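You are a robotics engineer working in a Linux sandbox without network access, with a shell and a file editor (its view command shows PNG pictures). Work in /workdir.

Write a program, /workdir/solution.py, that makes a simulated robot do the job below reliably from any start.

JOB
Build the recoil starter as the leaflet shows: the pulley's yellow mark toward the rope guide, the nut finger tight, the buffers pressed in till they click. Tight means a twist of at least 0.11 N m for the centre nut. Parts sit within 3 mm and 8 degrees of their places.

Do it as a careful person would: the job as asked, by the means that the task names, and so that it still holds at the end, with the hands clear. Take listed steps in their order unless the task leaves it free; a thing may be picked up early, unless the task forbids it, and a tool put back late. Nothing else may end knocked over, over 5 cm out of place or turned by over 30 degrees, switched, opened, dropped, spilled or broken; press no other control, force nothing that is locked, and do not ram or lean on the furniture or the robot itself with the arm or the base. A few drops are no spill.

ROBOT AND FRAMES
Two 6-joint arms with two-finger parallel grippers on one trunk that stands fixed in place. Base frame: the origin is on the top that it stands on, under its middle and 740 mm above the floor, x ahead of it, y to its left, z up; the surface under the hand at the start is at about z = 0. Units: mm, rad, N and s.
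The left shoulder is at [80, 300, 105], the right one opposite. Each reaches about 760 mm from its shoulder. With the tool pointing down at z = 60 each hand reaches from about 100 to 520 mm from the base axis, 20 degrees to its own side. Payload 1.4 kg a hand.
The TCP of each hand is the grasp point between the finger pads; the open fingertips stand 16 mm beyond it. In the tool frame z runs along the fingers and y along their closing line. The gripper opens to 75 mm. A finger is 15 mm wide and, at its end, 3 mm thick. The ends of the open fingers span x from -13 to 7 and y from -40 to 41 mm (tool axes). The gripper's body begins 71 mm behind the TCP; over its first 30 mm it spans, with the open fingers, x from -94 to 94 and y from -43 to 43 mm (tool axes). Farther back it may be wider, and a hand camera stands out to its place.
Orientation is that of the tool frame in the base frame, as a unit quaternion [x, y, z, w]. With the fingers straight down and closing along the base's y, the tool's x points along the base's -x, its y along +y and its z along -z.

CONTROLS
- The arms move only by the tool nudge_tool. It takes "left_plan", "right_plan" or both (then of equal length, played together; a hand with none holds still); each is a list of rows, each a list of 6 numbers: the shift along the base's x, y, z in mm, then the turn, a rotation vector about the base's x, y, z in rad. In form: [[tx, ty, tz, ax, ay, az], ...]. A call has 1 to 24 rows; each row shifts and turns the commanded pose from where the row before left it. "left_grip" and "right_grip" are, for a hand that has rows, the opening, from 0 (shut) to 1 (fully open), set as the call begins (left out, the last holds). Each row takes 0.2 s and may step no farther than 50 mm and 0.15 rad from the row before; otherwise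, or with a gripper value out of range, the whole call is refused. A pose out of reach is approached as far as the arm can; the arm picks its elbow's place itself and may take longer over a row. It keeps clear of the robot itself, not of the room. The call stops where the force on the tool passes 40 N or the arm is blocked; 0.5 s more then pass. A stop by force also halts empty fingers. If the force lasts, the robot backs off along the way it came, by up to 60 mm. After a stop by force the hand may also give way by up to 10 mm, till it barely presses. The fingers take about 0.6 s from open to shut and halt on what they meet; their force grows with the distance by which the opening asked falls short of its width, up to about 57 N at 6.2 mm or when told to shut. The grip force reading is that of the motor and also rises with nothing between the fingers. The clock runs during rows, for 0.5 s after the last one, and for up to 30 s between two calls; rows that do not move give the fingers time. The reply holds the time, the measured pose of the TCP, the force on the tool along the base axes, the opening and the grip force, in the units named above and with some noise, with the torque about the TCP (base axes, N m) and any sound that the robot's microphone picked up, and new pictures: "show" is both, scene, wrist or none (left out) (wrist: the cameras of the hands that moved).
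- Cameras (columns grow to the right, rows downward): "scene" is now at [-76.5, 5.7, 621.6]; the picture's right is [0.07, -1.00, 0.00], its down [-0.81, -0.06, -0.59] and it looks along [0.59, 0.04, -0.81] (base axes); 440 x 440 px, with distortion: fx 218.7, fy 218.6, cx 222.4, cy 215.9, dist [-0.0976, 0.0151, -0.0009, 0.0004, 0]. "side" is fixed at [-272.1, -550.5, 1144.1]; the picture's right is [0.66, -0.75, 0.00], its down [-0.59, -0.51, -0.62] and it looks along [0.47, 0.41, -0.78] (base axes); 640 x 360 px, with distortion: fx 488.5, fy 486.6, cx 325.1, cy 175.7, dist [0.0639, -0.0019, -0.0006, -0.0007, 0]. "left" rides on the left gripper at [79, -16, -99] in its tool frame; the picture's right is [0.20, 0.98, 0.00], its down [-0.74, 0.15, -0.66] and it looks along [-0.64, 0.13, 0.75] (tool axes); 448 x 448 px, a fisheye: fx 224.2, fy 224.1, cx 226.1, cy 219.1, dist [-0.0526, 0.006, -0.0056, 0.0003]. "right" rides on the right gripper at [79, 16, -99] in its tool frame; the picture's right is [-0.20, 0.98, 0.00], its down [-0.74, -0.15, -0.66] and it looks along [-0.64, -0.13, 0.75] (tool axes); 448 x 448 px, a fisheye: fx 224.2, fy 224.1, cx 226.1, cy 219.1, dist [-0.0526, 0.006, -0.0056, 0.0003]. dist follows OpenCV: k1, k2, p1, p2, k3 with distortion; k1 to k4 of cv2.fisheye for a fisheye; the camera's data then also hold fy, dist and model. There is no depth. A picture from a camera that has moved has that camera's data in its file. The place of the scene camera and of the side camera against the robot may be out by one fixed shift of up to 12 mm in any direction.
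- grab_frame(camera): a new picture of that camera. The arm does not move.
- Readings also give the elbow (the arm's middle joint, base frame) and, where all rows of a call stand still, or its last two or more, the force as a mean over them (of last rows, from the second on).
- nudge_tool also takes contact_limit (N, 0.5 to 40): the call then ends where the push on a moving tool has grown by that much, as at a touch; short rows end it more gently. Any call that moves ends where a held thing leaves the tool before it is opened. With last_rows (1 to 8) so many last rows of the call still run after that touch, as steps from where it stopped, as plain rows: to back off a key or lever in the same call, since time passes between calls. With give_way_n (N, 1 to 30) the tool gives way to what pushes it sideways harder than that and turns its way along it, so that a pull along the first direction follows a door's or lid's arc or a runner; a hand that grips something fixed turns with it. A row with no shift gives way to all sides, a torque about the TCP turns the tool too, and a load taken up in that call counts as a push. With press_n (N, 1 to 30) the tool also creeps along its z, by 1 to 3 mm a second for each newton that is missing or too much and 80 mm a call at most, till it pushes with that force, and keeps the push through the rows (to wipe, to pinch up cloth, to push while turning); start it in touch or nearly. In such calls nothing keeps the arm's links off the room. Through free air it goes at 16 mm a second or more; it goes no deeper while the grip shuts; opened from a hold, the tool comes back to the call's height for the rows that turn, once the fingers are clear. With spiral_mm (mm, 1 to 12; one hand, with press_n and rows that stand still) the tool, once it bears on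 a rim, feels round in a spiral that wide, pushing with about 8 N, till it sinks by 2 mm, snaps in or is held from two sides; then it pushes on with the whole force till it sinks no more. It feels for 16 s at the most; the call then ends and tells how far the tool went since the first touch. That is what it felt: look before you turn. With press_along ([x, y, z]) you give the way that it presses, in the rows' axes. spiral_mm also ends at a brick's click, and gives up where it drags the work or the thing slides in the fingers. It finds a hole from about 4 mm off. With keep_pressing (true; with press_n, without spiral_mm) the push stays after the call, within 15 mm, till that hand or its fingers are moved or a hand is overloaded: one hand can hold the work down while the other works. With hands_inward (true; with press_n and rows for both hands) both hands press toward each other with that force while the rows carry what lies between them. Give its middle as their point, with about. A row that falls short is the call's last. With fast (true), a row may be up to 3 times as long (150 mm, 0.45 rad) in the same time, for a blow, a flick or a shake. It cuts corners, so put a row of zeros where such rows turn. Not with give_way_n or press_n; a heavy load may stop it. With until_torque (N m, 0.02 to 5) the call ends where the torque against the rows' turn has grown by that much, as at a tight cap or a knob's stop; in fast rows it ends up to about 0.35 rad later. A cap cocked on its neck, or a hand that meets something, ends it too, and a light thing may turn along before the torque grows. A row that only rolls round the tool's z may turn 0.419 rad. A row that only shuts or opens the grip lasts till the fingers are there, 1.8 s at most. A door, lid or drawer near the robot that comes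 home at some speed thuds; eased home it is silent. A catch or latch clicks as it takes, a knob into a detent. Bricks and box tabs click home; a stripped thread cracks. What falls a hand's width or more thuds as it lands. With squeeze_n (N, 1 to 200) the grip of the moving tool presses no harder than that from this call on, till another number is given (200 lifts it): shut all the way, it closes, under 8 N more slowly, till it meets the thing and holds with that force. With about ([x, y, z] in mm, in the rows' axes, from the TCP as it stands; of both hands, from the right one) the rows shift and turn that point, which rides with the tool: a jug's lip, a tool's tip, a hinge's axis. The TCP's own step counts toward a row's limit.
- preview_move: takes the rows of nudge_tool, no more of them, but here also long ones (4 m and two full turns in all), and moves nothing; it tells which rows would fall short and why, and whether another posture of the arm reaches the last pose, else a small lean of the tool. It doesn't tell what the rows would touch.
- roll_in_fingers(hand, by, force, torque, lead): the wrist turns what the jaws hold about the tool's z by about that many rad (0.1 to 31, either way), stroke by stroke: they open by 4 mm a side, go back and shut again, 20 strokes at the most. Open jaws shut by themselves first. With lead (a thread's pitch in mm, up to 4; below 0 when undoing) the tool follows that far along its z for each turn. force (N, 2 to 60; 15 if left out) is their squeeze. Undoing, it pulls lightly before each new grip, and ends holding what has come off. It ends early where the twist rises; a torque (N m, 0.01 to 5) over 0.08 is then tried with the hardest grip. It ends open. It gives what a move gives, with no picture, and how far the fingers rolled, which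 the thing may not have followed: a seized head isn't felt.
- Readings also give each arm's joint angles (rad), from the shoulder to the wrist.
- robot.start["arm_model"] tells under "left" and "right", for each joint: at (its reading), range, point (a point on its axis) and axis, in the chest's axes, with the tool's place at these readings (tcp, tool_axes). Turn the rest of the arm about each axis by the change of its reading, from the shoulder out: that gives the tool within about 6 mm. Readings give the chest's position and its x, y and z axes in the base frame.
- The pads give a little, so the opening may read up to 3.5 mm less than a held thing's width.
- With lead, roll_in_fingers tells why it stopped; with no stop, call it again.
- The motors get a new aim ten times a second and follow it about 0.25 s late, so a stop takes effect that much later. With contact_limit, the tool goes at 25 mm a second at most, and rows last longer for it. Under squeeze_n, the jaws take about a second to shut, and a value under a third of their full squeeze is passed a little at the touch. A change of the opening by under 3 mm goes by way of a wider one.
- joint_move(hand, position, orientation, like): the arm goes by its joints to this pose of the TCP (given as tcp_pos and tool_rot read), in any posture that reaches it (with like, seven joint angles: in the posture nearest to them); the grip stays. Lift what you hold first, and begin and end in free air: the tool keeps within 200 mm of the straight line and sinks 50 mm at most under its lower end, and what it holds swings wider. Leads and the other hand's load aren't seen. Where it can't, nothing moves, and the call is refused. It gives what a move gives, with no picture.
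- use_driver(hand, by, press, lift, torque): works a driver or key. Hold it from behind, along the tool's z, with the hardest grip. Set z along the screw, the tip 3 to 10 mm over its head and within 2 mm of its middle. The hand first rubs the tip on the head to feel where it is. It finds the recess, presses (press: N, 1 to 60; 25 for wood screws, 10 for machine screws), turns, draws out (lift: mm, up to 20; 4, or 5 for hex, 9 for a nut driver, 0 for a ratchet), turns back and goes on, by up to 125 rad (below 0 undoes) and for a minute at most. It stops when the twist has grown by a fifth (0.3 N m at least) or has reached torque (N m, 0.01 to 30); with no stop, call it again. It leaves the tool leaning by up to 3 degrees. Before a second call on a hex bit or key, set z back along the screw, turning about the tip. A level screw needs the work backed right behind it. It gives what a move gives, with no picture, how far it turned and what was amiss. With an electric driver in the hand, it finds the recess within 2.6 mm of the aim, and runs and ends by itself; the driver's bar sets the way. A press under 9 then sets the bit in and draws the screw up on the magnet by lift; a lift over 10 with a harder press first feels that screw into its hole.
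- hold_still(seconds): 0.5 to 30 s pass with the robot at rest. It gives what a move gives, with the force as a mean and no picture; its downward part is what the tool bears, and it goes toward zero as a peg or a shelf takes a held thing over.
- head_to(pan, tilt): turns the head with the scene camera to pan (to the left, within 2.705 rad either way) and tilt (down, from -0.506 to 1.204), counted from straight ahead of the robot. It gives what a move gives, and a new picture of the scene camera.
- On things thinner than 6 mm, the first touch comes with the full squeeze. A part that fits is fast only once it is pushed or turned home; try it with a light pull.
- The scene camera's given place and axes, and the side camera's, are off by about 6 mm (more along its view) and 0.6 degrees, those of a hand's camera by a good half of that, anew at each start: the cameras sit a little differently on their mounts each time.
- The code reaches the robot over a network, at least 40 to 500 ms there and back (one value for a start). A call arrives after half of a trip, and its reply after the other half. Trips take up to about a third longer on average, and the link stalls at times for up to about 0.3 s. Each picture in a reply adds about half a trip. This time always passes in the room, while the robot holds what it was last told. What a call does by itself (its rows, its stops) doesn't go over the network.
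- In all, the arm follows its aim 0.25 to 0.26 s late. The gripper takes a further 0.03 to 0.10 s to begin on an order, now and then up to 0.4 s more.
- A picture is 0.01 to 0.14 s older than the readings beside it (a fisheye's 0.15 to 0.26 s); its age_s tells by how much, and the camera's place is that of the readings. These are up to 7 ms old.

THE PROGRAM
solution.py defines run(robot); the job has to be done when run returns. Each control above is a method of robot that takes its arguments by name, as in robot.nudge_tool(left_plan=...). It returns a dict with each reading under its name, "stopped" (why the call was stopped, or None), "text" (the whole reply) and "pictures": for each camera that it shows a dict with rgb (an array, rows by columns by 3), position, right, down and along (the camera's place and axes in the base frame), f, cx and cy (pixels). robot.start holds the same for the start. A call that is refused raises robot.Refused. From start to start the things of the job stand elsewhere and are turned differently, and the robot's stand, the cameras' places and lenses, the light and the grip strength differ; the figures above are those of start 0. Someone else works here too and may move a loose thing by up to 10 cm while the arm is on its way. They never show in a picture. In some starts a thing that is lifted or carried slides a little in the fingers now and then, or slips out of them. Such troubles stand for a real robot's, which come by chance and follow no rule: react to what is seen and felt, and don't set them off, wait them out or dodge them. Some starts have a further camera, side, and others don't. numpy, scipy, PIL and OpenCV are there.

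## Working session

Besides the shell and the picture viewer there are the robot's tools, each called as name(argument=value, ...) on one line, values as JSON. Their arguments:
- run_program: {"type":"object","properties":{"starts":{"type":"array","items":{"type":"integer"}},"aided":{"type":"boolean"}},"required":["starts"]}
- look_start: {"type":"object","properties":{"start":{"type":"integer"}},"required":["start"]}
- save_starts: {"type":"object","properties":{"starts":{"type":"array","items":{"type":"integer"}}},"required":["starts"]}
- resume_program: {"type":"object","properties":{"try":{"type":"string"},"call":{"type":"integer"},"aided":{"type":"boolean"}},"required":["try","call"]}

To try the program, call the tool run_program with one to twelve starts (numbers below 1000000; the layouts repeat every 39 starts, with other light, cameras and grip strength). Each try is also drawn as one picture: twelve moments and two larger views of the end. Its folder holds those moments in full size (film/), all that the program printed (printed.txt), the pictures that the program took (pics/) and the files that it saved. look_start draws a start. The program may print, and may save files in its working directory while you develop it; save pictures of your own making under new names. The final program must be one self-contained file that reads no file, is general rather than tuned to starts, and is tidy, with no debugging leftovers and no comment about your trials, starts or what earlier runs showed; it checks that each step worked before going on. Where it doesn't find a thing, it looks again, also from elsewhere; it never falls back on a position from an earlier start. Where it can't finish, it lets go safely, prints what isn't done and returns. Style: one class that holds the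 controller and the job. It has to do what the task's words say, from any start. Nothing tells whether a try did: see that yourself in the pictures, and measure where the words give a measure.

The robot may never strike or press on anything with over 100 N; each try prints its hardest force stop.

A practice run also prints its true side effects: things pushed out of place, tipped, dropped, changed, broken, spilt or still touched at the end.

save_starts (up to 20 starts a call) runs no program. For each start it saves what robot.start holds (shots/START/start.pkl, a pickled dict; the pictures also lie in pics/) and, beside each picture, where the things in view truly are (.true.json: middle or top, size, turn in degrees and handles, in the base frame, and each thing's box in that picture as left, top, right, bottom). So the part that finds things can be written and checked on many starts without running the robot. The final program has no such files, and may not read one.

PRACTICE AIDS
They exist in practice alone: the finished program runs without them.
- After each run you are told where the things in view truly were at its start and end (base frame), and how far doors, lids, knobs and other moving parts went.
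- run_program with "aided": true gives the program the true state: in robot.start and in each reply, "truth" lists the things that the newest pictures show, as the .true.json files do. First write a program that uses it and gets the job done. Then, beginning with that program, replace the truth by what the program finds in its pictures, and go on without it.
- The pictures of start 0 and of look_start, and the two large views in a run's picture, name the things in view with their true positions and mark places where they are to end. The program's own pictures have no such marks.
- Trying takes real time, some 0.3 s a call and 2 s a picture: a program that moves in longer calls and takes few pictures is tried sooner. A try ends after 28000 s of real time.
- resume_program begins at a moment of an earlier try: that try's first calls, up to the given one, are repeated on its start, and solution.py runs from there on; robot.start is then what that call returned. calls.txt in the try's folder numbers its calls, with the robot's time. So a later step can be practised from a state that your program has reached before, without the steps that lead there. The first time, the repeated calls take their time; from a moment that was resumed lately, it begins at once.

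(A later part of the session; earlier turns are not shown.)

View /workdir/v/a.png

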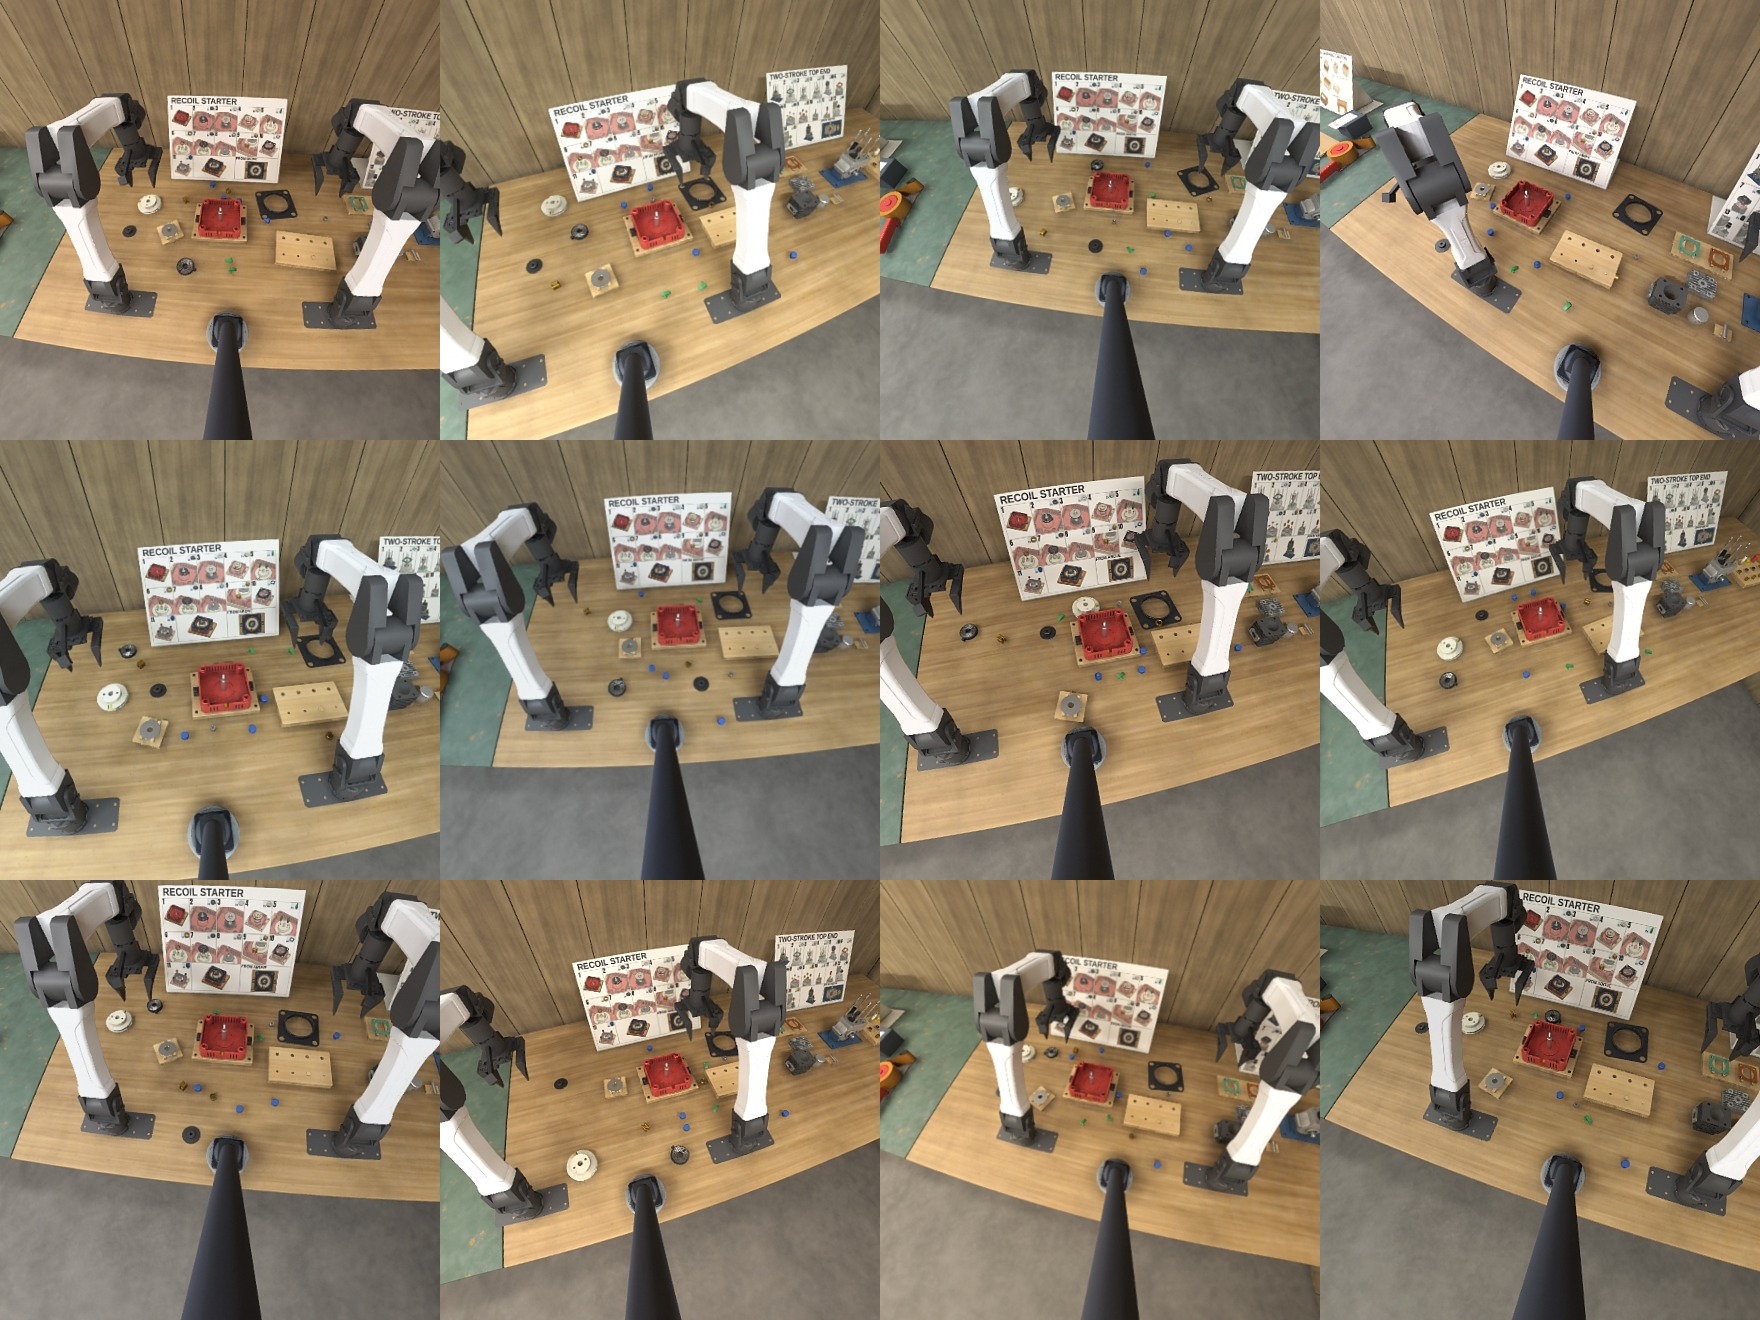

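save_starts(starts=[20,21,22,23,24,25,26,27,28,29,30,31,32,33,34,35,36,37,38,39])

```text
shots/20: start.pkl, pics/000_scene.true.json, pics/000_right.true.json, pics/000_left.true.json, pics/000_side.true.json
shots/21: start.pkl, pics/000_scene.true.json, pics/000_right.true.json, pics/000_left.true.json, pics/000_side.true.json
shots/22: start.pkl, pics/000_scene.true.json, pics/000_right.true.json, pics/000_left.true.json, pics/000_side.true.json
shots/23: start.pkl, pics/000_scene.true.json, pics/000_right.true.json, pics/000_left.true.json, pics/000_side.true.json
shots/24: start.pkl, pics/000_scene.true.json, pics/000_right.true.json, pics/000_left.true.json, pics/000_side.true.json
shots/25: start.pkl, pics/000_scene.true.json, pics/000_right.true.json, pics/000_left.true.json, pics/000_side.true.json
shots/26: start.pkl, pics/000_scene.true.json, pics/000_right.true.json, pics/000_left.true.json, pics/000_side.true.json
shots/27: start.pkl, pics/000_scene.true.json, pics/000_right.true.json, pics/000_left.true.json, pics/000_side.true.json
shots/28: start.pkl, pics/000_scene.true.json, pics/000_right.true.json, pics/000_left.true.json, pics/000_side.true.json
shots/29: start.pkl, pics/000_scene.true.json, pics/000_right.true.json, pics/000_left.true.json, pics/000_side.true.json
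shots/30: start.pkl, pics/000_scene.true.json, pics/000_right.true.json, pics/000_left.true.json, pics/000_side.true.json
shots/31: start.pkl, pics/000_scene.true.json, pics/000_right.true.json, pics/000_left.true.json, pics/000_side.true.json
shots/32: start.pkl, pics/000_scene.true.json, pics/000_right.true.json, pics/000_left.true.json, pics/000_side.true.json
shots/33: start.pkl, pics/000_scene.true.json, pics/000_right.true.json, pics/000_left.true.json, pics/000_side.true.json
shots/34: start.pkl, pics/000_scene.true.json, pics/000_right.true.json, pics/000_left.true.json, pics/000_side.true.json
shots/35: start.pkl, pics/000_scene.true.json, pics/000_right.true.json, pics/000_left.true.json, pics/000_side.true.json
shots/36: start.pkl, pics/000_scene.true.json, pics/000_right.true.json, pics/000_left.true.json, pics/000_side.true.json
shots/37: start.pkl, pics/000_scene.true.json, pics/000_right.true.json, pics/000_left.true.json, pics/000_side.true.json
shots/38: start.pkl, pics/000_scene.true.json, pics/000_right.true.json, pics/000_left.true.json, pics/000_side.true.json
shots/39: start.pkl, pics/000_scene.true.json, pics/000_right.true.json, pics/000_left.true.json, pics/000_side.true.json
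```

```bash
cd /workdir; cat > tools/tr.py <<'E'
import json, pickle, numpy as np
def things(i):
    T={}
    for c in ['scene','left','right','side']:
        try:
            for t in json.load(open(f'/workdir/shots/{i}/pics/000_{c}.true.json'))['things']:
                T[(t['name'],tuple(t.get('centre',())))]=t
        except FileNotFoundError: pass
    return [T[k] for k in sorted(T)]
E
python3 -c "
import sys; sys.path.insert(0,'tools')
from tr import *
import collections
names=collections.Counter()
for i in range(40):
    T=things(i)
    s=pickle.load(open(f'shots/{i}/start.pkl','rb'))
    for t in T: names[t['name']]+=1
    f=lambda n:' '.join('%d,%d/%d'%(t['centre'][0],t['centre'][1],t['tilt']) for t in T if t['name']==n)
    print(i,'side' in s['pictures'],'pan %.2f'%s['head pan, tilt'][0],'buf',f('corner buffer'),'| bush',f('friction bush'),'| pawl',f('pawl'),'| nut',f('centre nut'),'| gd',f('rope guide'))
print(names)
for n in ['air baffle','pawl retainer','rope pulley','spring cassette','spring cover disc','rope guide','centre nut','starter parts board','pawl','corner buffer','friction bush']:
    P=np.array([t['centre']+[t['tilt']] for i in range(39) for t in things(i) if t['name']==n])
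    print(n,len(P),P.min(0),P.max(0),collections.Counter((p[3],p[2]) for p in P.tolist()))
"
```

```text
0 True pan 0.07 buf 359,-116/90 433,-21/0 443,36/0 508,82/0 | bush 490,20/0 | pawl 173,-7/90 208,5/90 | nut 380,-323/0 | gd 432,173/0
1 True pan -0.34 buf 116,-496/0 221,-236/0 460,-87/0 507,-191/0 | bush 369,-360/19 | pawl 128,-213/90 136,-118/90 | nut 459,-184/0 | gd 254,154/0
2 True pan 0.11 buf 68,-87/0 158,-232/0 200,-165/0 500,-96/0 | bush 365,-333/180 | pawl 138,-46/90 360,-116/90 | nut 229,16/0 | gd 161,248/0
3 True pan 0.52 buf 180,208/180 197,383/0 283,438/0 446,245/0 | bush 254,1/90 | pawl 119,85/90 136,254/90 | nut 344,-29/0 | gd 225,577/0
4 True pan -0.12 buf 176,-383/0 218,-118/0 220,50/0 300,-165/0 | bush 179,-310/0 | pawl 465,-288/90 483,-163/90 | nut 236,-21/0 | gd 467,177/0
5 True pan -0.05 buf 28,-154/0 170,-12/0 198,29/0 502,60/0 | bush 210,-84/0 | pawl 443,-37/90 463,-152/90 | nut 166,-208/0 | gd 437,257/0
6 True pan -0.21 buf 170,-186/0 179,-478/0 179,-70/180 221,-203/1 | bush 312,-282/0 | pawl 168,-132/90 397,4/90 | nut 409,-184/0 | gd 351,182/0
7 True pan -0.31 buf 168,-59/0 381,-259/0 476,-103/0 479,-177/0 | bush 135,-317/180 | pawl 119,-462/90 154,-194/90 | nut 343,-432/0 | gd 377,-352/0
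8 True pan 0.10 buf 127,-20/0 155,-114/0 177,97/0 398,-306/0 | bush 160,53/0 | pawl 372,-72/90 461,78/90 | nut 425,-103/0 | gd 183,139/0
9 True pan -0.28 buf 100,-474/0 149,-162/0 189,-164/0 487,-141/0 | bush 295,-277/0 | pawl 190,-272/90 360,-312/90 | nut 366,-391/0 | gd 188,-47/0
10 True pan 0.24 buf 62,-118/0 270,39/0 396,251/0 455,144/0 | bush 137,-30/180 | pawl 148,132/90 182,52/90 | nut 316,-131/0 | gd 436,247/0
11 True pan 0.33 buf 76,-137/0 203,66/0 389,-189/0 449,67/0 | bush 497,-37/0 | pawl 161,-22/90 466,230/90 | nut 194,17/0 | gd 442,296/0
12 True pan 0.17 buf 129,-50/0 235,162/0 344,-70/0 437,121/0 | bush 416,-34/0 | pawl -9,-196/90 351,152/90 | nut 125,6/90 | gd 256,302/0
13 True pan -0.01 buf 79,98/0 129,-93/0 168,80/90 432,7/0 | bush 440,-186/0 | pawl 336,-368/90 380,125/90 | nut 144,-204/0 | gd 458,226/0
14 True pan -0.07 buf 162,-97/0 342,-165/0 381,-415/0 496,-31/0 | bush 483,-357/0 | pawl 151,-44/90 522,-68/90 | nut 496,-129/0 | gd 470,17/0
15 True pan 0.29 buf 167,91/0 177,154/0 238,100/0 528,-173/0 | bush 182,-9/0 | pawl 118,-27/90 341,-241/90 | nut 355,22/0 | gd 447,156/0
16 True pan -0.07 buf 345,-401/0 467,39/0 530,-97/0 584,-338/0 | bush 557,-273/0 | pawl 330,-246/90 606,-379/90 | nut 443,-399/0 | gd 249,58/0
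17 True pan -0.07 buf 91,63/0 162,-58/0 189,-130/0 286,-173/1 | bush 219,-347/0 | pawl 132,-49/90 335,-193/90 | nut 458,-188/0 | gd 244,105/0
18 True pan 0.11 buf 23,-77/0 65,-81/0 104,40/0 125,-119/0 | bush 416,-131/0 | pawl 361,213/90 409,-300/90 | nut 202,-50/0 | gd 262,157/0
19 True pan 0.09 buf 166,65/0 295,-295/0 362,-332/0 441,-310/0 | bush 330,-80/0 | pawl 342,203/90 505,-86/90 | nut 149,-34/0 | gd 478,5/0
20 True pan 0.25 buf 140,-3/0 174,76/0 202,26/0 436,137/0 | bush 358,-80/0 | pawl 416,211/90 418,87/90 | nut 101,-77/0 | gd 362,244/0
21 True pan 0.07 buf 93,-165/0 218,23/0 396,118/0 483,-41/0 | bush 359,-199/0 | pawl 134,113/90 383,-269/90 | nut  | gd 432,-52/0
22 True pan 0.27 buf 113,34/0 192,-70/0 341,-101/0 347,-219/0 | bush 238,156/0 | pawl 152,-181/90 475,248/90 | nut 487,-86/0 | gd 446,22/0
23 True pan -0.07 buf 151,-115/0 289,76/0 296,-153/1 430,-387/0 | bush 162,-242/0 | pawl 221,-72/90 419,118/90 | nut 174,-70/0 | gd 462,-131/0
24 True pan -0.14 buf 134,-243/0 183,-228/0 380,-439/0 554,-261/0 | bush 442,-59/0 | pawl 148,-300/90 483,-21/90 | nut 409,-172/180 | gd 200,72/0
25 True pan 0.21 buf 158,0/0 373,-153/0 415,-56/0 423,131/0 | bush 169,-240/0 | pawl 120,-56/90 168,31/90 | nut 452,-187/0 | gd 162,146/0
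26 True pan -0.17 buf 245,-60/90 318,-427/0 368,-436/0 486,25/0 | bush  | pawl 152,-281/90 459,-110/90 | nut 357,-404/0 | gd 484,181/0
27 True pan 0.22 buf 33,-75/0 199,-18/180 400,-84/0 463,74/0 | bush  | pawl 130,49/90 189,125/90 | nut 379,-156/55 | gd 162,277/0
28 True pan -0.33 buf 111,-468/0 229,-131/0 256,-542/0 476,-228/0 | bush 468,-319/0 | pawl 331,-539/90 425,-327/90 | nut 245,-201/0 | gd 204,114/0
29 True pan -0.13 buf 231,-56/0 231,9/0 258,-406/0 503,-140/0 | bush 521,-309/180 | pawl 475,-27/90 | nut 437,-283/0 | gd 391,129/0
30 True pan 0.18 buf 182,-191/0 214,62/0 270,231/0 466,42/0 | bush 346,-129/0 | pawl 236,3/90 424,-86/90 | nut 409,-254/90 | gd 183,197/0
31 True pan 0.02 buf 150,-15/0 203,-313/0 410,-377/0 449,-62/0 | bush 194,-89/90 | pawl 113,-105/90 424,47/90 | nut 350,-262/24 | gd 352,187/0
32 True pan 0.21 buf 121,-79/0 179,-211/0 472,-51/0 480,152/0 | bush 478,-154/0 | pawl 141,-163/90 149,48/90 | nut 245,41/90 | gd 196,411/0
33 True pan 0.14 buf 178,106/0 217,-275/0 387,-279/0 455,229/0 | bush 257,117/0 | pawl 222,-5/90 390,-18/90 | nut 194,-16/180 | gd 405,247/0
34 True pan -0.23 buf 129,-298/0 186,-224/0 204,7/0 401,-190/0 | bush 282,-439/0 | pawl 96,-65/90 406,-49/90 | nut 201,-100/0 | gd 432,-118/0
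35 True pan 0.26 buf 160,116/0 164,-74/0 426,161/0 502,83/0 | bush 450,-66/0 | pawl 332,285/90 400,31/90 | nut 413,-178/90 | gd 159,278/0
36 True pan -0.22 buf 125,-196/0 125,-147/0 144,113/0 312,42/0 | bush 270,-363/0 | pawl 277,-499/90 398,-148/90 | nut 394,-369/0 | gd 425,-47/0
37 True pan 0.09 buf 158,8/0 305,-44/0 399,19/180 433,160/0 | bush 396,-81/0 | pawl 73,-153/90 132,194/90 | nut 228,-70/0 | gd 407,39/0
38 True pan -0.05 buf 115,-144/0 295,-374/0 427,-49/0 503,-74/0 | bush 350,-339/0 | pawl 179,-239/90 196,-99/90 | nut 408,-107/0 | gd 392,164/0
39 True pan 0.08 buf 359,-116/90 433,-21/0 443,36/0 508,82/0 | bush 490,20/0 | pawl 173,-7/90 208,5/90 | nut 380,-323/0 | gd 432,173/0
Counter({'corner buffer': 160, 'pawl': 79, 'air baffle': 40, 'pawl retainer': 40, 'rope guide': 40, 'rope pulley': 40, 'spring cassette': 40, 'spring cover disc': 40, 'centre nut': 39, 'friction bush': 38, 'starter parts board': 23, 'base gasket': 23, 'shim board': 16, 'gasket board': 9, 'starter leaflet': 7, 'cylinder barrel': 4, 'copper head gasket': 1, 'cylinder head': 1})
air baffle 39 [ 359. -476.    8.    0.] [642.  14.  13.   5.] Counter({(0.0, 8.0): 37, (5.0, 13.0): 2})
pawl retainer 39 [  49. -125.    6.    0.] [487. 564.   6.   0.] Counter({(0.0, 6.0): 39})
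rope pulley 39 [129. -79.  13.   0.] [546. 533.  13.   0.] Counter({(0.0, 13.0): 39})
spring cassette 39 [  82. -187.    6.    0.] [530. 648.   6.   0.] Counter({(0.0, 6.0): 39})
spring cover disc 39 [112. -16.  19.   0.] [368. 516.  19.   0.] Counter({(0.0, 19.0): 39})
rope guide 39 [ 159. -352.    9.    0.] [484. 577.   9.   0.] Counter({(0.0, 9.0): 39})
centre nut 38 [ 101. -432.    6.    0.] [496.  41.  24. 180.] Counter({(0.0, 6.0): 28, (90.0, 7.0): 2, (180.0, 6.0): 2, (90.0, 10.0): 2, (0.0, 9.0): 1, (55.0, 17.0): 1, (24.0, 8.0): 1, (0.0, 24.0): 1})
starter parts board 22 [ 225. -385.   12.    0.] [ 467. -185.   12.    0.] Counter({(0.0, 12.0): 22})
pawl 77 [  -9. -539.    4.   90.] [606. 285.   4.  90.] Counter({(90.0, 4.0): 77})
corner buffer 156 [  23. -542.    9.    0.] [584. 438.  18. 180.] Counter({(0.0, 11.0): 146, (180.0, 11.0): 4, (90.0, 9.0): 3, (1.0, 18.0): 3})
friction bush 37 [ 135. -439.    5.    0.] [557. 156.  23. 180.] Counter({(0.0, 5.0): 24, (180.0, 5.0): 4, (0.0, 8.0): 4, (90.0, 9.0): 2, (19.0, 7.0): 1, (0.0, 20.0): 1, (0.0, 23.0): 1})
```

```bash
cd /workdir; cat > solution.py <<'E'
import numpy as np, pickle, os, time
from scipy.spatial.transform import Rotation as Rot
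DOWN=np.diag([-1.,1,-1])
def run(robot):
    print(os.getcwd(), os.listdir('.'), [m for m in dir(robot) if not m.startswith('_')])
    print(robot.start.get('truth'))
    log=[]
    def shot(h,p,yaw=0,pitch=0):
        R=Rot.from_euler('z',yaw,degrees=True)*Rot.from_euler('y',-pitch,degrees=True)*Rot.from_matrix(DOWN)
        try:
            r=robot.joint_move(hand=h,position=list(map(float,p)),orientation=R.as_quat().tolist())
        except robot.Refused as e:
            print('refused',p,e); return
        print(p,r[h+'_tcp_pos'],r['stopped'],r['time_s'])
        g=robot.grab_frame(camera=h)
        log.append((r,g))
        return r,g
    r,g=shot('left',[400,200,200],0,40)
    print(r['text']); print(g['text']); print(g.keys())
    for z in (230,150,70):
        for y in (170,90,10,-70,-130):
            x=560+z*0.53-50
            shot('left',[x,y,z+20],-10,50)
    shot('left',[350,300,200],0,30)
    pickle.dump(log,open('log.pkl','wb'))
E
python3 - <<'E'
import pickle,numpy as np,cv2
s=pickle.load(open('/workdir/shots/0/start.pkl','rb'))
p=s['pictures']['scene']
K=np.array([[p['f'],0,p['cx']],[0,p['fy'],p['cy']],[0,0,1]])
R=np.array([p['right'],p['down'],p['along']]).T
for uv,z in (((171,180),0),((281,182),0),((167,96),265),((285,98),265),((219,214),45)):
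    n=cv2.undistortPoints(np.array([[uv]],float),K,p['dist'])[0,0]
    d=R@np.r_[n,1]; print(p['position']+d*(z-p['position'][2])/d[2])
E
```

```text
[540.21781166 255.85727191   0.        ]
[ 559.4598738  -185.84813006    0.        ]
[697.82891515 257.3034354  265.        ]
[ 711.92677793 -161.51524829  265.        ]
[349.90349966  46.19820023  45.        ]
```

```bash
cd /workdir; python3 - <<'E'
s=open('solution.py').read()
a=s.index("    for z in (230"); b=s.index("    pickle.dump")
s=s[:a]+'''    for h,ys in (('left',(210,130,50)),('right',(-40,-120))):
        sg=1 if h=='left' else -1
        shot(h,[450,sg*200,290],0,35)
        for z in (280,200,120):
            for y in ys:
                shot(h,[500+z*0.6,y,z],0,35)
        shot(h,[350,sg*300,200],0,30)
'''+s[b:]
open('solution.py','w').write(s)
E
```

```text
(no output)
```

run_program(starts=[0], aided=true)

```text
start 0: the program ran to its end; ended at 17 s after 29 calls; force stops 0; side effects: none; picture: runs/004_start0/film.png
truly, at the start (base frame, mm): spring cassette middle [176.0, 130.0, 6.0], turned -106.0 degrees; spring cover disc middle [292.0, 203.0, 19.0], turned -60.0 degrees; rope pulley middle [407.0, 304.0, 13.0], turned 180.0 degrees; pawl middle [208.0, 5.0, 4.0], turned -99.0 degrees; pawl middle [173.0, -7.0, 4.0], turned 96.0 degrees; friction bush middle [490.0, 20.0, 5.0], turned 124.0 degrees; pawl retainer middle [290.0, 344.0, 6.0], turned 61.0 degrees; rope guide middle [432.0, 173.0, 9.0], turned -143.0 degrees; air baffle middle [439.0, -154.0, 8.0], turned -81.0 degrees; centre nut middle [380.0, -323.0, 6.0], turned -130.0 degrees; corner buffer middle [443.0, 36.0, 11.0], turned 110.0 degrees; corner buffer middle [359.0, -116.0, 9.0], turned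 -29.0 degrees; corner buffer middle [508.0, 82.0, 11.0], turned 66.0 degrees; corner buffer middle [433.0, -21.0, 11.0], turned 104.0 degrees; shim board middle [292.0, 203.0, 9.0], turned -60.0 degrees; starter parts board middle [249.0, -227.0, 12.0], turned -95.0 degrees
truly, at the end (base frame, mm): spring cassette middle [176.0, 130.0, 6.0], turned -106.0 degrees; spring cover disc middle [292.0, 203.0, 19.0], turned -60.0 degrees; rope pulley middle [407.0, 304.0, 13.0], turned 180.0 degrees; pawl middle [208.0, 5.0, 4.0], turned -99.0 degrees; pawl middle [173.0, -7.0, 4.0], turned 96.0 degrees; friction bush middle [490.0, 20.0, 5.0], turned 124.0 degrees; pawl retainer middle [290.0, 344.0, 6.0], turned 61.0 degrees; rope guide middle [432.0, 173.0, 9.0], turned -143.0 degrees; air baffle middle [439.0, -154.0, 8.0], turned -81.0 degrees; centre nut middle [380.0, -323.0, 6.0], turned -130.0 degrees; corner buffer middle [443.0, 36.0, 11.0], turned 110.0 degrees; corner buffer middle [359.0, -116.0, 9.0], turned -29.0 degrees; corner buffer middle [508.0, 82.0, 11.0], turned 66.0 degrees; corner buffer middle [433.0, -21.0, 11.0], turned 104.0 degrees; shim board middle [292.0, 203.0, 9.0], turned -60.0 degrees; starter parts board middle [249.0, -227.0, 12.0], turned -95.0 degrees
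0, 23.0]}, {'name': 'corner buffer', 'centre': [508.0, 82.0, 11.0], 'size': [19.0, 19.0, 21.0], 'yaw': 66.0, 'tilt': 0, 'foot_top_z': [0.0, 21.0]}, {'name': 'corner buffer', 'centre': [433.0, -21.0, 11.0], 'size': [19.0, 19.0, 21.0], 'yaw': 104.0, 'tilt': 0, 'foot_top_z': [0.0, 21.0]}, {'name': 'shim board', 'centre': [292.0, 203.0, 9.0], 'size': [72.0, 72.0, 18.0], 'yaw': -60.0, 'tilt': 0, 'foot_top_z': [0.0, 18.0]}, {'name': 'starter parts board', 'centre': [249.0, -227.0, 12.0], 'size': [180.0, 112.0, 24.0], 'yaw': -95.0, 'tilt': 0, 'foot_top_z': [0.0, 24.0]}]
[400, 200, 200] [402.5, 198.6, 203.5] None 1.2
time_s: 1.2
left_tcp_pos: [402.5, 198.6, 203.5]
left_tool_rot: [0.002, 0.937, -0.004, 0.349]
left_wrist_force: [-0.5, -0.2, 0.0]
left_torque: [-0.02, 0.0, 0.0]
left_finger_gap: 75.1
left_grip_force: 0.0
left_joint angles: [0.358, -0.11, 0.0, 1.728, 0.841, 1.794, 0.276]
left_elbow: [51.8, 306.0, 364.9]
right_tcp_pos: [395.4, -296.5, 123.0]
right_tool_rot: [-0.001, 1.0, 0.002, -0.019]
right_wrist_force: [0.9, 0.4, 0.2]
right_torque: [0.01, 0.0, 0.04]
right_finger_gap: 75.0
right_grip_force: 0.0
right_joint angles: [0.007, 0.459, 0.0, 1.274, 1.447, 1.567, 0.007]
right_elbow: [196.4, -300.9, 340.0]
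chest position: [0.0, 0.0, 105.0]
chest axes: [[1.0, 0.0, 0.0], [0.0, 1.0, 0.0], [0.0, 0.0, 1.0]]
head pan, tilt: [0.068, 0.941]
taken
dict_keys(['stopped', 'text', 'taken', 'truth', 'pictures'])
[450, 200, 290] [448.7, 200.1, 292.9] None 3.0
refused [668.0, 210, 280] it found no way there; nothing moved
refused [668.0, 130, 280] it found no way there; nothing moved
refused [668.0, 50, 280] it found no way there; nothing moved
refused [620.0, 210, 200] it found no way there; nothing moved
refused [620.0, 130, 200] it found no way there; nothing moved
refused [620.0, 50, 200] it found no way there; nothing moved
[572.0, 210, 120] [570.4, 210.8, 104.2] None 5.6
[572.0, 130, 120] [571.3, 128.9, 123.1] None 6.9
[572.0, 50, 120] [567.8, 51.6, 115.2] None 8.5
[350, 300, 200] [353.6, 299.9, 201.2] None 10.7
[450, -200, 290] [450.4, -198.3, 290.7] None 12.2
refused [668.0, -40, 280] it found no way there; nothing moved
refused [668.0, -120, 280] it found no way there; nothing moved
refused [620.0, -40, 200] it found no way there; nothing moved
refused [620.0, -120, 200] it found no way there; nothing moved
refused [572.0, -40, 120] it found no way there; nothing moved
[572.0, -120, 120] [572.0, -121.9, 102.4] None 14.6
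[350, -300, 200] [352.1, -299.8, 199.9] None 16.4
```

```bash
cd /workdir; ls runs/004_start0 runs/004_start0/*/; head -c 600 runs/004_start0/printed.txt; echo; head -5 runs/004_start0/calls.txt
```

```text
runs/004_start0:
calls.txt
film
film.png
log.pkl
pics
printed.txt
solution.py

runs/004_start0/film/:
00_0s.png
01_0s.png
02_6s.png
03_6s.png
04_6s.png
05_11s.png
06_11s.png
07_16s.png
08_16s.png
09_16s.png
10_17s.png
11_17s.png

runs/004_start0/pics/:
000_left.json
000_left.png
000_right.json
000_right.png
000_scene.json
000_scene.png
000_side.json
000_side.png
002_left.json
002_left.png
004_left.json
004_left.png
013_left.json
013_left.png
015_left.json
015_left.png
017_left.json
017_left.png
020_left.json
020_left.png
022_right.json
022_right.png
029_right.json
029_right.png
032_right.json
032_right.png
/workdir/runs/004_start0 ['.link', 'solution.py', 'printed.txt', 'pics'] ['Refused', 'start']
[{'name': 'spring cassette', 'centre': [176.0, 130.0, 6.0], 'size': [59.0, 52.0, 11.0], 'yaw': -106.0, 'tilt': 0, 'foot_top_z': [0.0, 11.0]}, {'name': 'spring cover disc', 'centre': [292.0, 203.0, 19.0], 'size': [52.0, 52.0, 2.0], 'yaw': -60.0, 'tilt': 0, 'foot_top_z': [18.0, 20.0]}, {'name': 'rope pulley', 'centre': [407.0, 304.0, 13.0], 'size': [84.0, 84.0, 26.0], 'yaw': 180.0, 'tilt': 0, 'foot_top_z': [0.0, 26.0]}, {'name': 'pawl', 'centre': [208.0, 5.0, 4.0], 'size': [12.0, 24.0, 17.0], 'yaw': -99
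1 1.2 s joint_move
2 1.4 s grab_frame
3 3.0 s joint_move
4 3.2 s grab_frame
5 5.6 s joint_move
```

View /workdir/runs/004_start0/film.png

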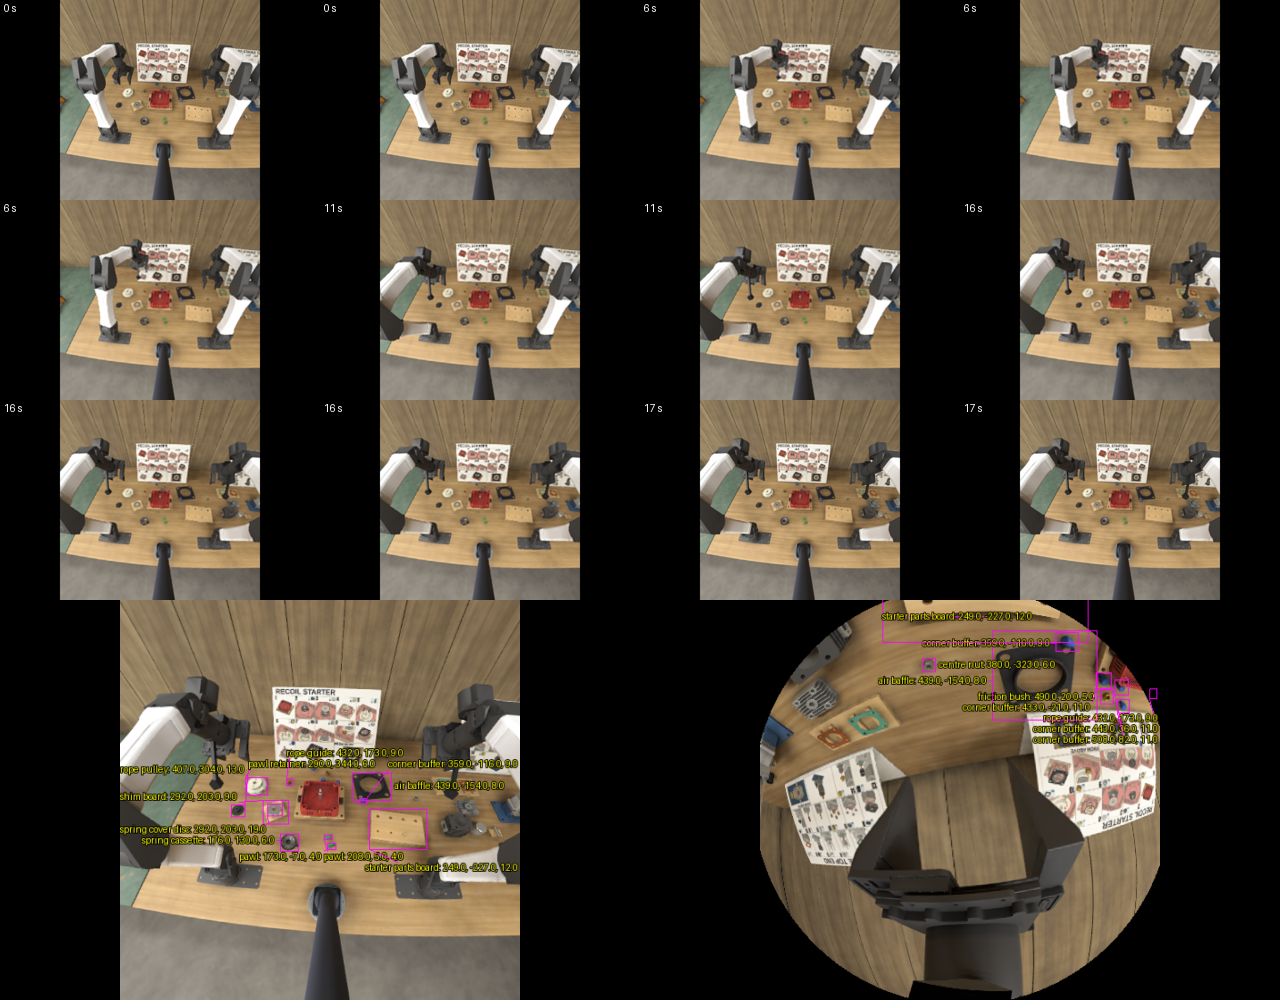

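```bash
cd /workdir; cat > tools/cam.py <<'E'
import numpy as np, cv2, json, pickle
def camR(p): return np.array([p['right'],p['down'],p['along']],float).T
def projc(p,X):
    X=np.asarray(X,float); k=p['dist']
    if p['model']=='fisheye':
        r=np.hypot(X[...,0],X[...,1])+1e-12; t=np.arctan2(r,X[...,2]); t2=np.minimum(t*t,2.2)
        s=t*(1+t2*(k[0]+t2*(k[1]+t2*(k[2]+t2*k[3]))))/r
        x,y=X[...,0]*s,X[...,1]*s
    else:
        a,b=X[...,0]/X[...,2],X[...,1]/X[...,2]; r2=a*a+b*b; s=1+r2*(k[0]+r2*(k[1]+r2*k[4]))
        x=a*s+2*k[2]*a*b+k[3]*(r2+2*a*a); y=b*s+k[2]*(r2+2*b*b)+2*k[3]*a*b
    return np.stack([p['cx']+p['f']*x,p['cy']+p['fy']*y],-1)
def proj(p,X): return projc(p,(np.asarray(X,float)-p['position'])@camR(p))
def rect(p,o,u,v,w,h):
    j,i=np.meshgrid(np.arange(w),np.arange(h))
    X=np.array(o)+j[...,None]*np.array(u)+i[...,None]*np.array(v)
    m=proj(p,X).astype(np.float32)
    return cv2.remap(p['rgb'],m[...,0],m[...,1],cv2.INTER_LANCZOS4)
def load(f):
    p=json.load(open(f.replace('.png','.json'))); p['rgb']=cv2.imread(f)[...,::-1].copy(); p['position']=np.array(p['position']); return p
def save(ims,cols,name='/workdir/v/a.png'):
    ims=list(ims)
    while len(ims)%cols: ims.append(np.zeros_like(ims[0]))
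    cv2.imwrite(name,np.vstack([np.hstack(ims[i:i+cols]) for i in range(0,len(ims),cols)])[...,::-1])
E
python3 - <<'E'
import sys; sys.path.insert(0,'/workdir/tools')
from cam import *
ims=[]
for n,y in (('013_left',260),('017_left',160),('029_right',20)):
    p=load(f'/workdir/runs/004_start0/pics/{n}.png')
    s=0.33
    ims.append(rect(p,[705,y,265],[0,-s,0],[-0.515*s,0,-0.857*s],640,940))
save(ims,3)
E
```

```text
(no output)
```

View /workdir/v/a.png

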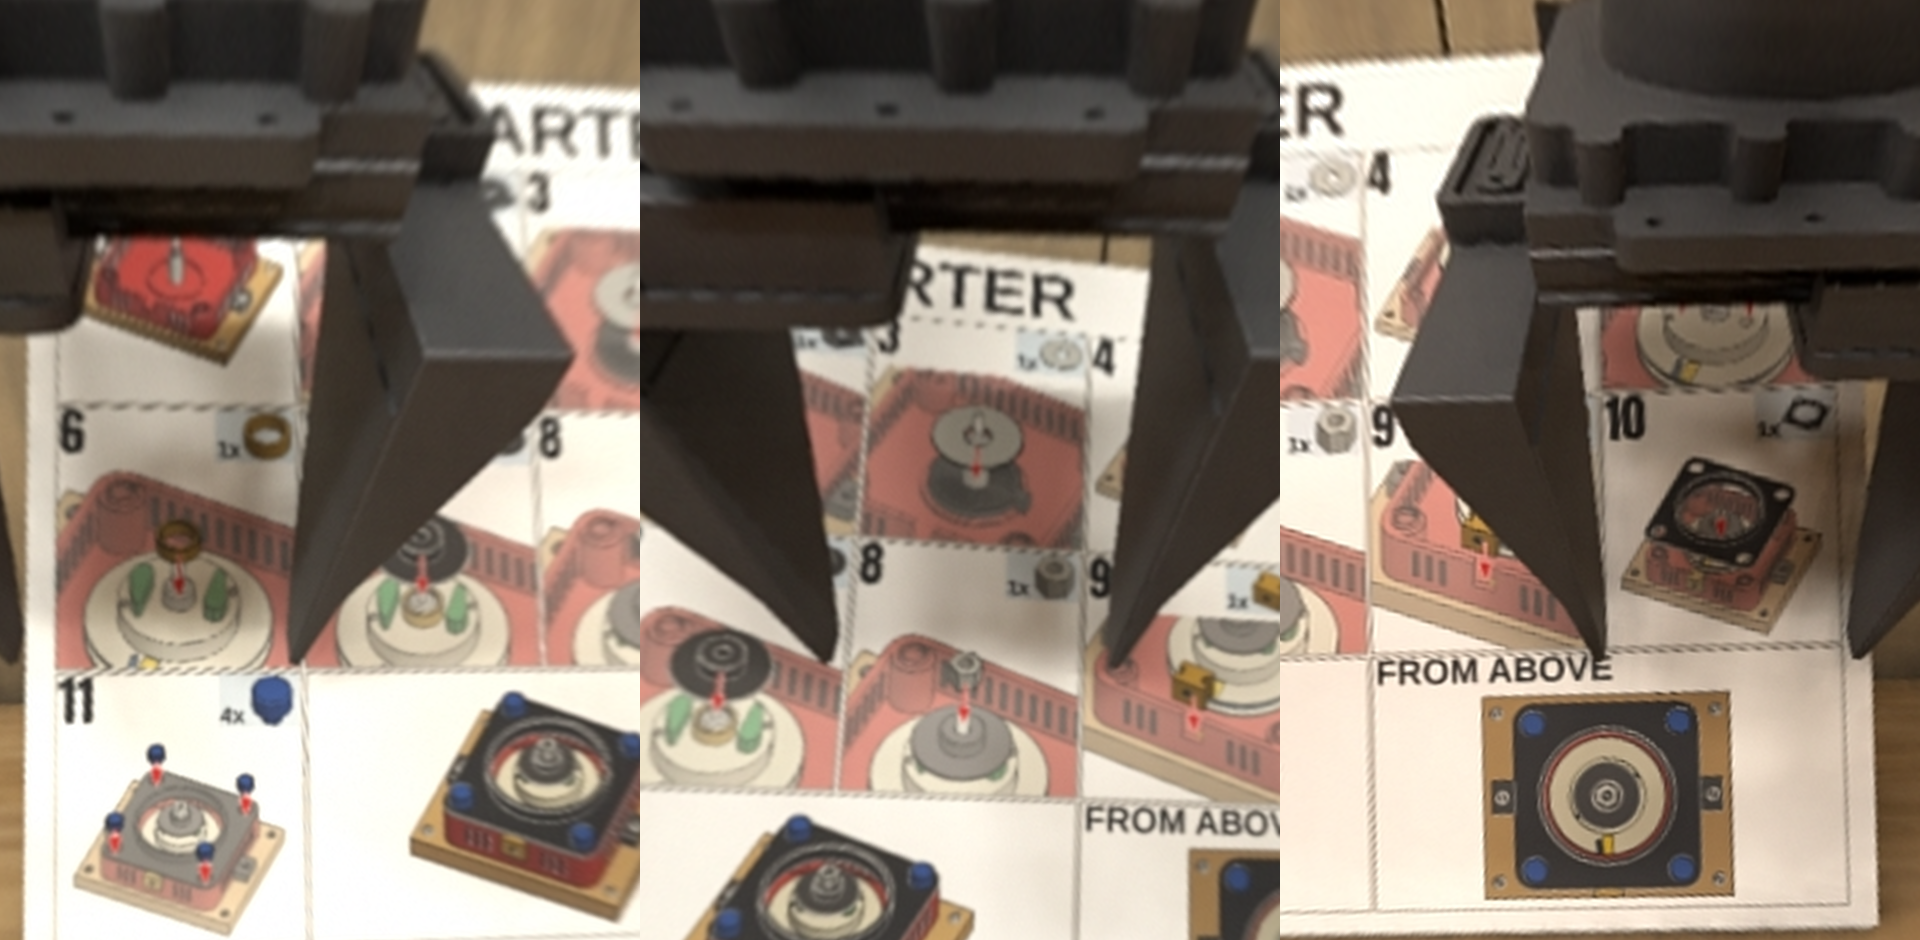

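```bash
cd /workdir; cat > tools/base0.py <<'E'
import numpy as np, pickle, os, time
from scipy.spatial.transform import Rotation as Rot
np.set_printoptions(precision=2,suppress=True,linewidth=200)
DOWN=np.diag([-1.,1,-1])
def ori(yaw=0,pitch=0,roll=0):
    return (Rot.from_euler('z',yaw,degrees=True)*Rot.from_euler('y',-pitch,degrees=True)*Rot.from_matrix(DOWN)*Rot.from_euler('z',roll,degrees=True)).as_matrix()
class B:
    def __init__(s,robot):
        s.robot=robot; s.r=robot.start; s.log=[]; s.pics=[]
        s.cmd={h:s.pose(h) for h in ('left','right')}
    def pose(s,h): return np.array(s.r[h+'_tcp_pos']),Rot.from_quat(s.r[h+'_tool_rot']).as_matrix()
    def nudge(s,h,rows,grip=None,**k):
        a={h+'_plan':[list(map(float,r)) for r in rows]}
        if grip is not None: a[h+'_grip']=grip
        s.r=s.robot.nudge_tool(**a,**k)
        p,R=s.cmd[h]
        for r in rows: p=p+r[:3]; R=Rot.from_rotvec(r[3:]).as_matrix()@R
        s.cmd[h]=p,R
        s.log.append((h,s.cmd[h],s.r))
        if s.r['stopped']: print('STOP',s.r['stopped'])
        return s.r
    def go(s,h,p,R,grip=None,step=30,**k):
        p0,R0=s.cmd[h]; d=np.array(p)-p0; w=Rot.from_matrix(R@R0.T).as_rotvec()
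        n=int(max(1,np.ceil(np.linalg.norm(d)/step),np.ceil(np.linalg.norm(w)/0.13)))
        row=np.r_[d,w]/n
        while n>0:
            s.nudge(h,[row]*min(n,24),grip,**k); n-=24
    def err(s,h):
        p,R=s.pose(h); return p-s.cmd[h][0],np.degrees(Rot.from_matrix(R@s.cmd[h][1].T).as_rotvec())
    def pic(s,h,tag=''):
        g=s.robot.grab_frame(camera=h); p=g['pictures'][h]
        s.pics.append(dict(p,cam=h,tag=tag,r={k:v for k,v in s.r.items() if k not in('pictures','truth')},truth=g.get('truth'))); return p
    def dump(s):
        pickle.dump(dict(log=s.log,pics=s.pics),open('log.pkl','wb'))
E
cat tools/base0.py > solution.py; cat >> solution.py <<'E'
def run(robot):
    b=B(robot); h='left'
    for i in range(4):
        b.nudge(h,[np.zeros(6)]); print('zero',*b.err(h),b.r[h+'_wrist_force'],b.r['time_s'])
    for ax in (2,0,1):
      for sg in (1,-1):
        for i in range(10):
            b.nudge(h,[np.eye(6)[ax]*sg*2]); print(ax,sg,b.pose(h)[0],*b.err(h),b.r[h+'_wrist_force'])
    for h,ys in (('left',(135,)),('right',(-35,-115))):
        sg=1 if h=='left' else -1
        b.go(h,[450,sg*200,290],ori(0,35)); print(*b.err(h))
        for z in (250,200):
            for y in ys:
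                b.go(h,[520+z*0.6,y,z],ori(0,40)); print(*b.err(h)); b.pic(h)
        b.go(h,[350,sg*300,200],ori(0,30)); print(*b.err(h))
    b.dump()
E
```

```text
(no output)
```

run_program(starts=[0], aided=true)

```text
start 0: the program ran to its end; ended at 78 s after 80 calls; force stops 0; side effects: none; picture: runs/005_start0/film.png
truly, at the start (base frame, mm): spring cassette middle [176.0, 130.0, 6.0], turned -106.0 degrees; spring cover disc middle [292.0, 203.0, 19.0], turned -60.0 degrees; rope pulley middle [407.0, 304.0, 13.0], turned 180.0 degrees; pawl middle [208.0, 5.0, 4.0], turned -99.0 degrees; pawl middle [173.0, -7.0, 4.0], turned 96.0 degrees; friction bush middle [490.0, 20.0, 5.0], turned 124.0 degrees; pawl retainer middle [290.0, 344.0, 6.0], turned 61.0 degrees; rope guide middle [432.0, 173.0, 9.0], turned -143.0 degrees; air baffle middle [439.0, -154.0, 8.0], turned -81.0 degrees; centre nut middle [380.0, -323.0, 6.0], turned -130.0 degrees; corner buffer middle [443.0, 36.0, 11.0], turned 110.0 degrees; corner buffer middle [359.0, -116.0, 9.0], turned -29.0 degrees; corner buffer middle [508.0, 82.0, 11.0], turned 66.0 degrees; corner buffer middle [433.0, -21.0, 11.0], turned 104.0 degrees; shim board middle [292.0, 203.0, 9.0], turned -60.0 degrees; starter parts board middle [249.0, -227.0, 12.0], turned -95.0 degrees
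truly, at the end (base frame, mm): spring cassette middle [176.0, 130.0, 6.0], turned -106.0 degrees; spring cover disc middle [292.0, 203.0, 19.0], turned -60.0 degrees; rope pulley middle [407.0, 304.0, 13.0], turned 180.0 degrees; pawl middle [208.0, 5.0, 4.0], turned -99.0 degrees; pawl middle [173.0, -7.0, 4.0], turned 96.0 degrees; friction bush middle [490.0, 20.0, 5.0], turned 124.0 degrees; pawl retainer middle [290.0, 344.0, 6.0], turned 61.0 degrees; rope guide middle [432.0, 173.0, 9.0], turned -143.0 degrees; air baffle middle [439.0, -154.0, 8.0], turned -81.0 degrees; centre nut middle [380.0, -323.0, 6.0], turned -130.0 degrees; corner buffer middle [443.0, 36.0, 11.0], turned 110.0 degrees; corner buffer middle [359.0, -116.0, 9.0], turned -29.0 degrees; corner buffer middle [508.0, 82.0, 11.0], turned 66.0 degrees; corner buffer middle [433.0, -21.0, 11.0], turned 104.0 degrees; cylinder barrel middle [255.0, -428.0, 30.0], turned -90.0 degrees; new piston middle [250.0, -520.0, 18.0], turned -90.0 degrees
1 [411.5 297.3 118.4] [ 0.3  0.  -2.2] [ 0.    0.23 -0.  ] [2.4, 0.5, 1.7]
0 -1 [409.5 297.  119. ] [ 0.3 -0.3 -1.6] [-0.    0.23 -0.12] [1.7, 0.1, 0.9]
0 -1 [407.7 296.8 118.6] [ 0.5 -0.5 -2. ] [-0.    0.34 -0.12] [1.4, 0.7, -0.4]
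0 -1 [405.6 297.3 118.2] [ 0.4  0.  -2.4] [ 0.    0.34 -0.  ] [0.8, 0.1, 0.0]
0 -1 [404.  297.9 119.1] [ 0.8  0.6 -1.5] [ 0.    0.11 -0.  ] [3.4, -0.6, 1.8]
0 -1 [402.2 297.1 119.1] [ 1.  -0.2 -1.5] [ 0.    0.23 -0.  ] [3.0, 0.3, 1.9]
0 -1 [399.5 296.9 119. ] [ 0.3 -0.4 -1.6] [-0.    0.34 -0.12] [1.3, -0.2, 0.3]
1 1 [399.8 298.1 118.8] [ 0.6 -1.2 -1.8] [ 0.    0.34 -0.  ] [1.1, -0.6, 0.5]
1 1 [399.7 300.5 118.6] [ 0.5 -0.8 -2. ] [0.   0.23 0.11] [1.2, -0.4, 0.5]
1 1 [399.3 302.8 118.7] [ 0.1 -0.5 -1.9] [0.   0.34 0.11] [0.8, 0.5, 0.0]
1 1 [399.6 303.6 118.7] [ 0.4 -1.7 -1.9] [0.   0.34 0.11] [0.8, 0.4, -0.9]
1 1 [400.2 305.8 119.4] [ 1.  -1.5 -1.2] [0.   0.11 0.11] [2.9, 1.1, 1.3]
1 1 [400.  307.8 119. ] [ 0.8 -1.5 -1.6] [0.   0.23 0.11] [1.0, 0.6, 0.0]
1 1 [400.  310.4 119. ] [ 0.8 -0.9 -1.6] [0.   0.11 0.11] [0.2, -0.2, 0.7]
1 1 [399.9 312.7 119.3] [ 0.7 -0.6 -1.3] [0.   0.23 0.11] [0.1, 0.5, -0.3]
1 1 [399.7 314.9 119.1] [ 0.5 -0.4 -1.5] [0.   0.23 0.11] [-0.1, -0.1, -1.3]
1 1 [400.2 316.8 119.4] [ 1.  -0.5 -1.2] [0.   0.11 0.11] [-0.1, 0.0, -0.4]
1 -1 [399.9 315.1 119.7] [ 0.7 -0.2 -0.9] [-0.    0.11 -0.11] [1.3, 0.8, -0.4]
1 -1 [400.3 314.4 119.5] [ 1.1  1.1 -1.1] [ 0.    0.11 -0.  ] [-0.4, -0.1, 0.0]
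1 -1 [399.9 313.  119.5] [ 0.7  1.7 -1.1] [-0.    0.11 -0.11] [0.8, -0.1, -0.4]
1 -1 [399.9 310.8 119.1] [ 0.7  1.5 -1.5] [-0.    0.23 -0.12] [1.8, 0.0, 0.6]
1 -1 [399.6 308.7 119.4] [ 0.4  1.4 -1.2] [-0.    0.23 -0.12] [-2.3, -1.1, -0.9]
1 -1 [399.7 305.9 119.7] [ 0.5  0.6 -0.9] [-0.    0.11 -0.11] [0.9, -0.5, 0.7]
1 -1 [399.7 303.6 119.9] [ 0.5  0.3 -0.7] [-0.    0.11 -0.11] [0.6, 0.9, 0.3]
1 -1 [399.6 302.3 119.8] [ 0.4  1.  -0.8] [-0.    0.11 -0.11] [0.9, 1.6, 0.1]
1 -1 [399.1 299.7 118.7] [-0.1  0.4 -1.9] [-0.    0.23 -0.12] [0.1, 0.8, 0.7]
1 -1 [399.1 298.4 118.7] [-0.1  1.1 -1.9] [-0.    0.23 -0.12] [1.9, 1.6, 0.2]
[-0.1  2.5 -1.2] [-0.18  0.2  -0.18]
[-165.9   51.5   15.5] [ 0.29  5.81 -0.14]
[-164.7   49.3   28.7] [-0.46  2.55 -0.41]
[-163.5   49.3   27.4] [-0.07  3.51  0.69]
[-1.  -0.2 -0.7] [0.04 0.2  0.25]
[-178.5 -134.4   26.4] [-0.04  4.62  0.11]
[-175.3 -133.3   24.4] [ 0.19  4.   -0.18]
[-178.1 -131.1   29.2] [0.18 3.89 0.19]
[-178.8 -131.6   28. ] [ 0.15  3.89 -0.07]
[-160.4 -121.8   27.9] [-0.22  2.82 -0.06]
```

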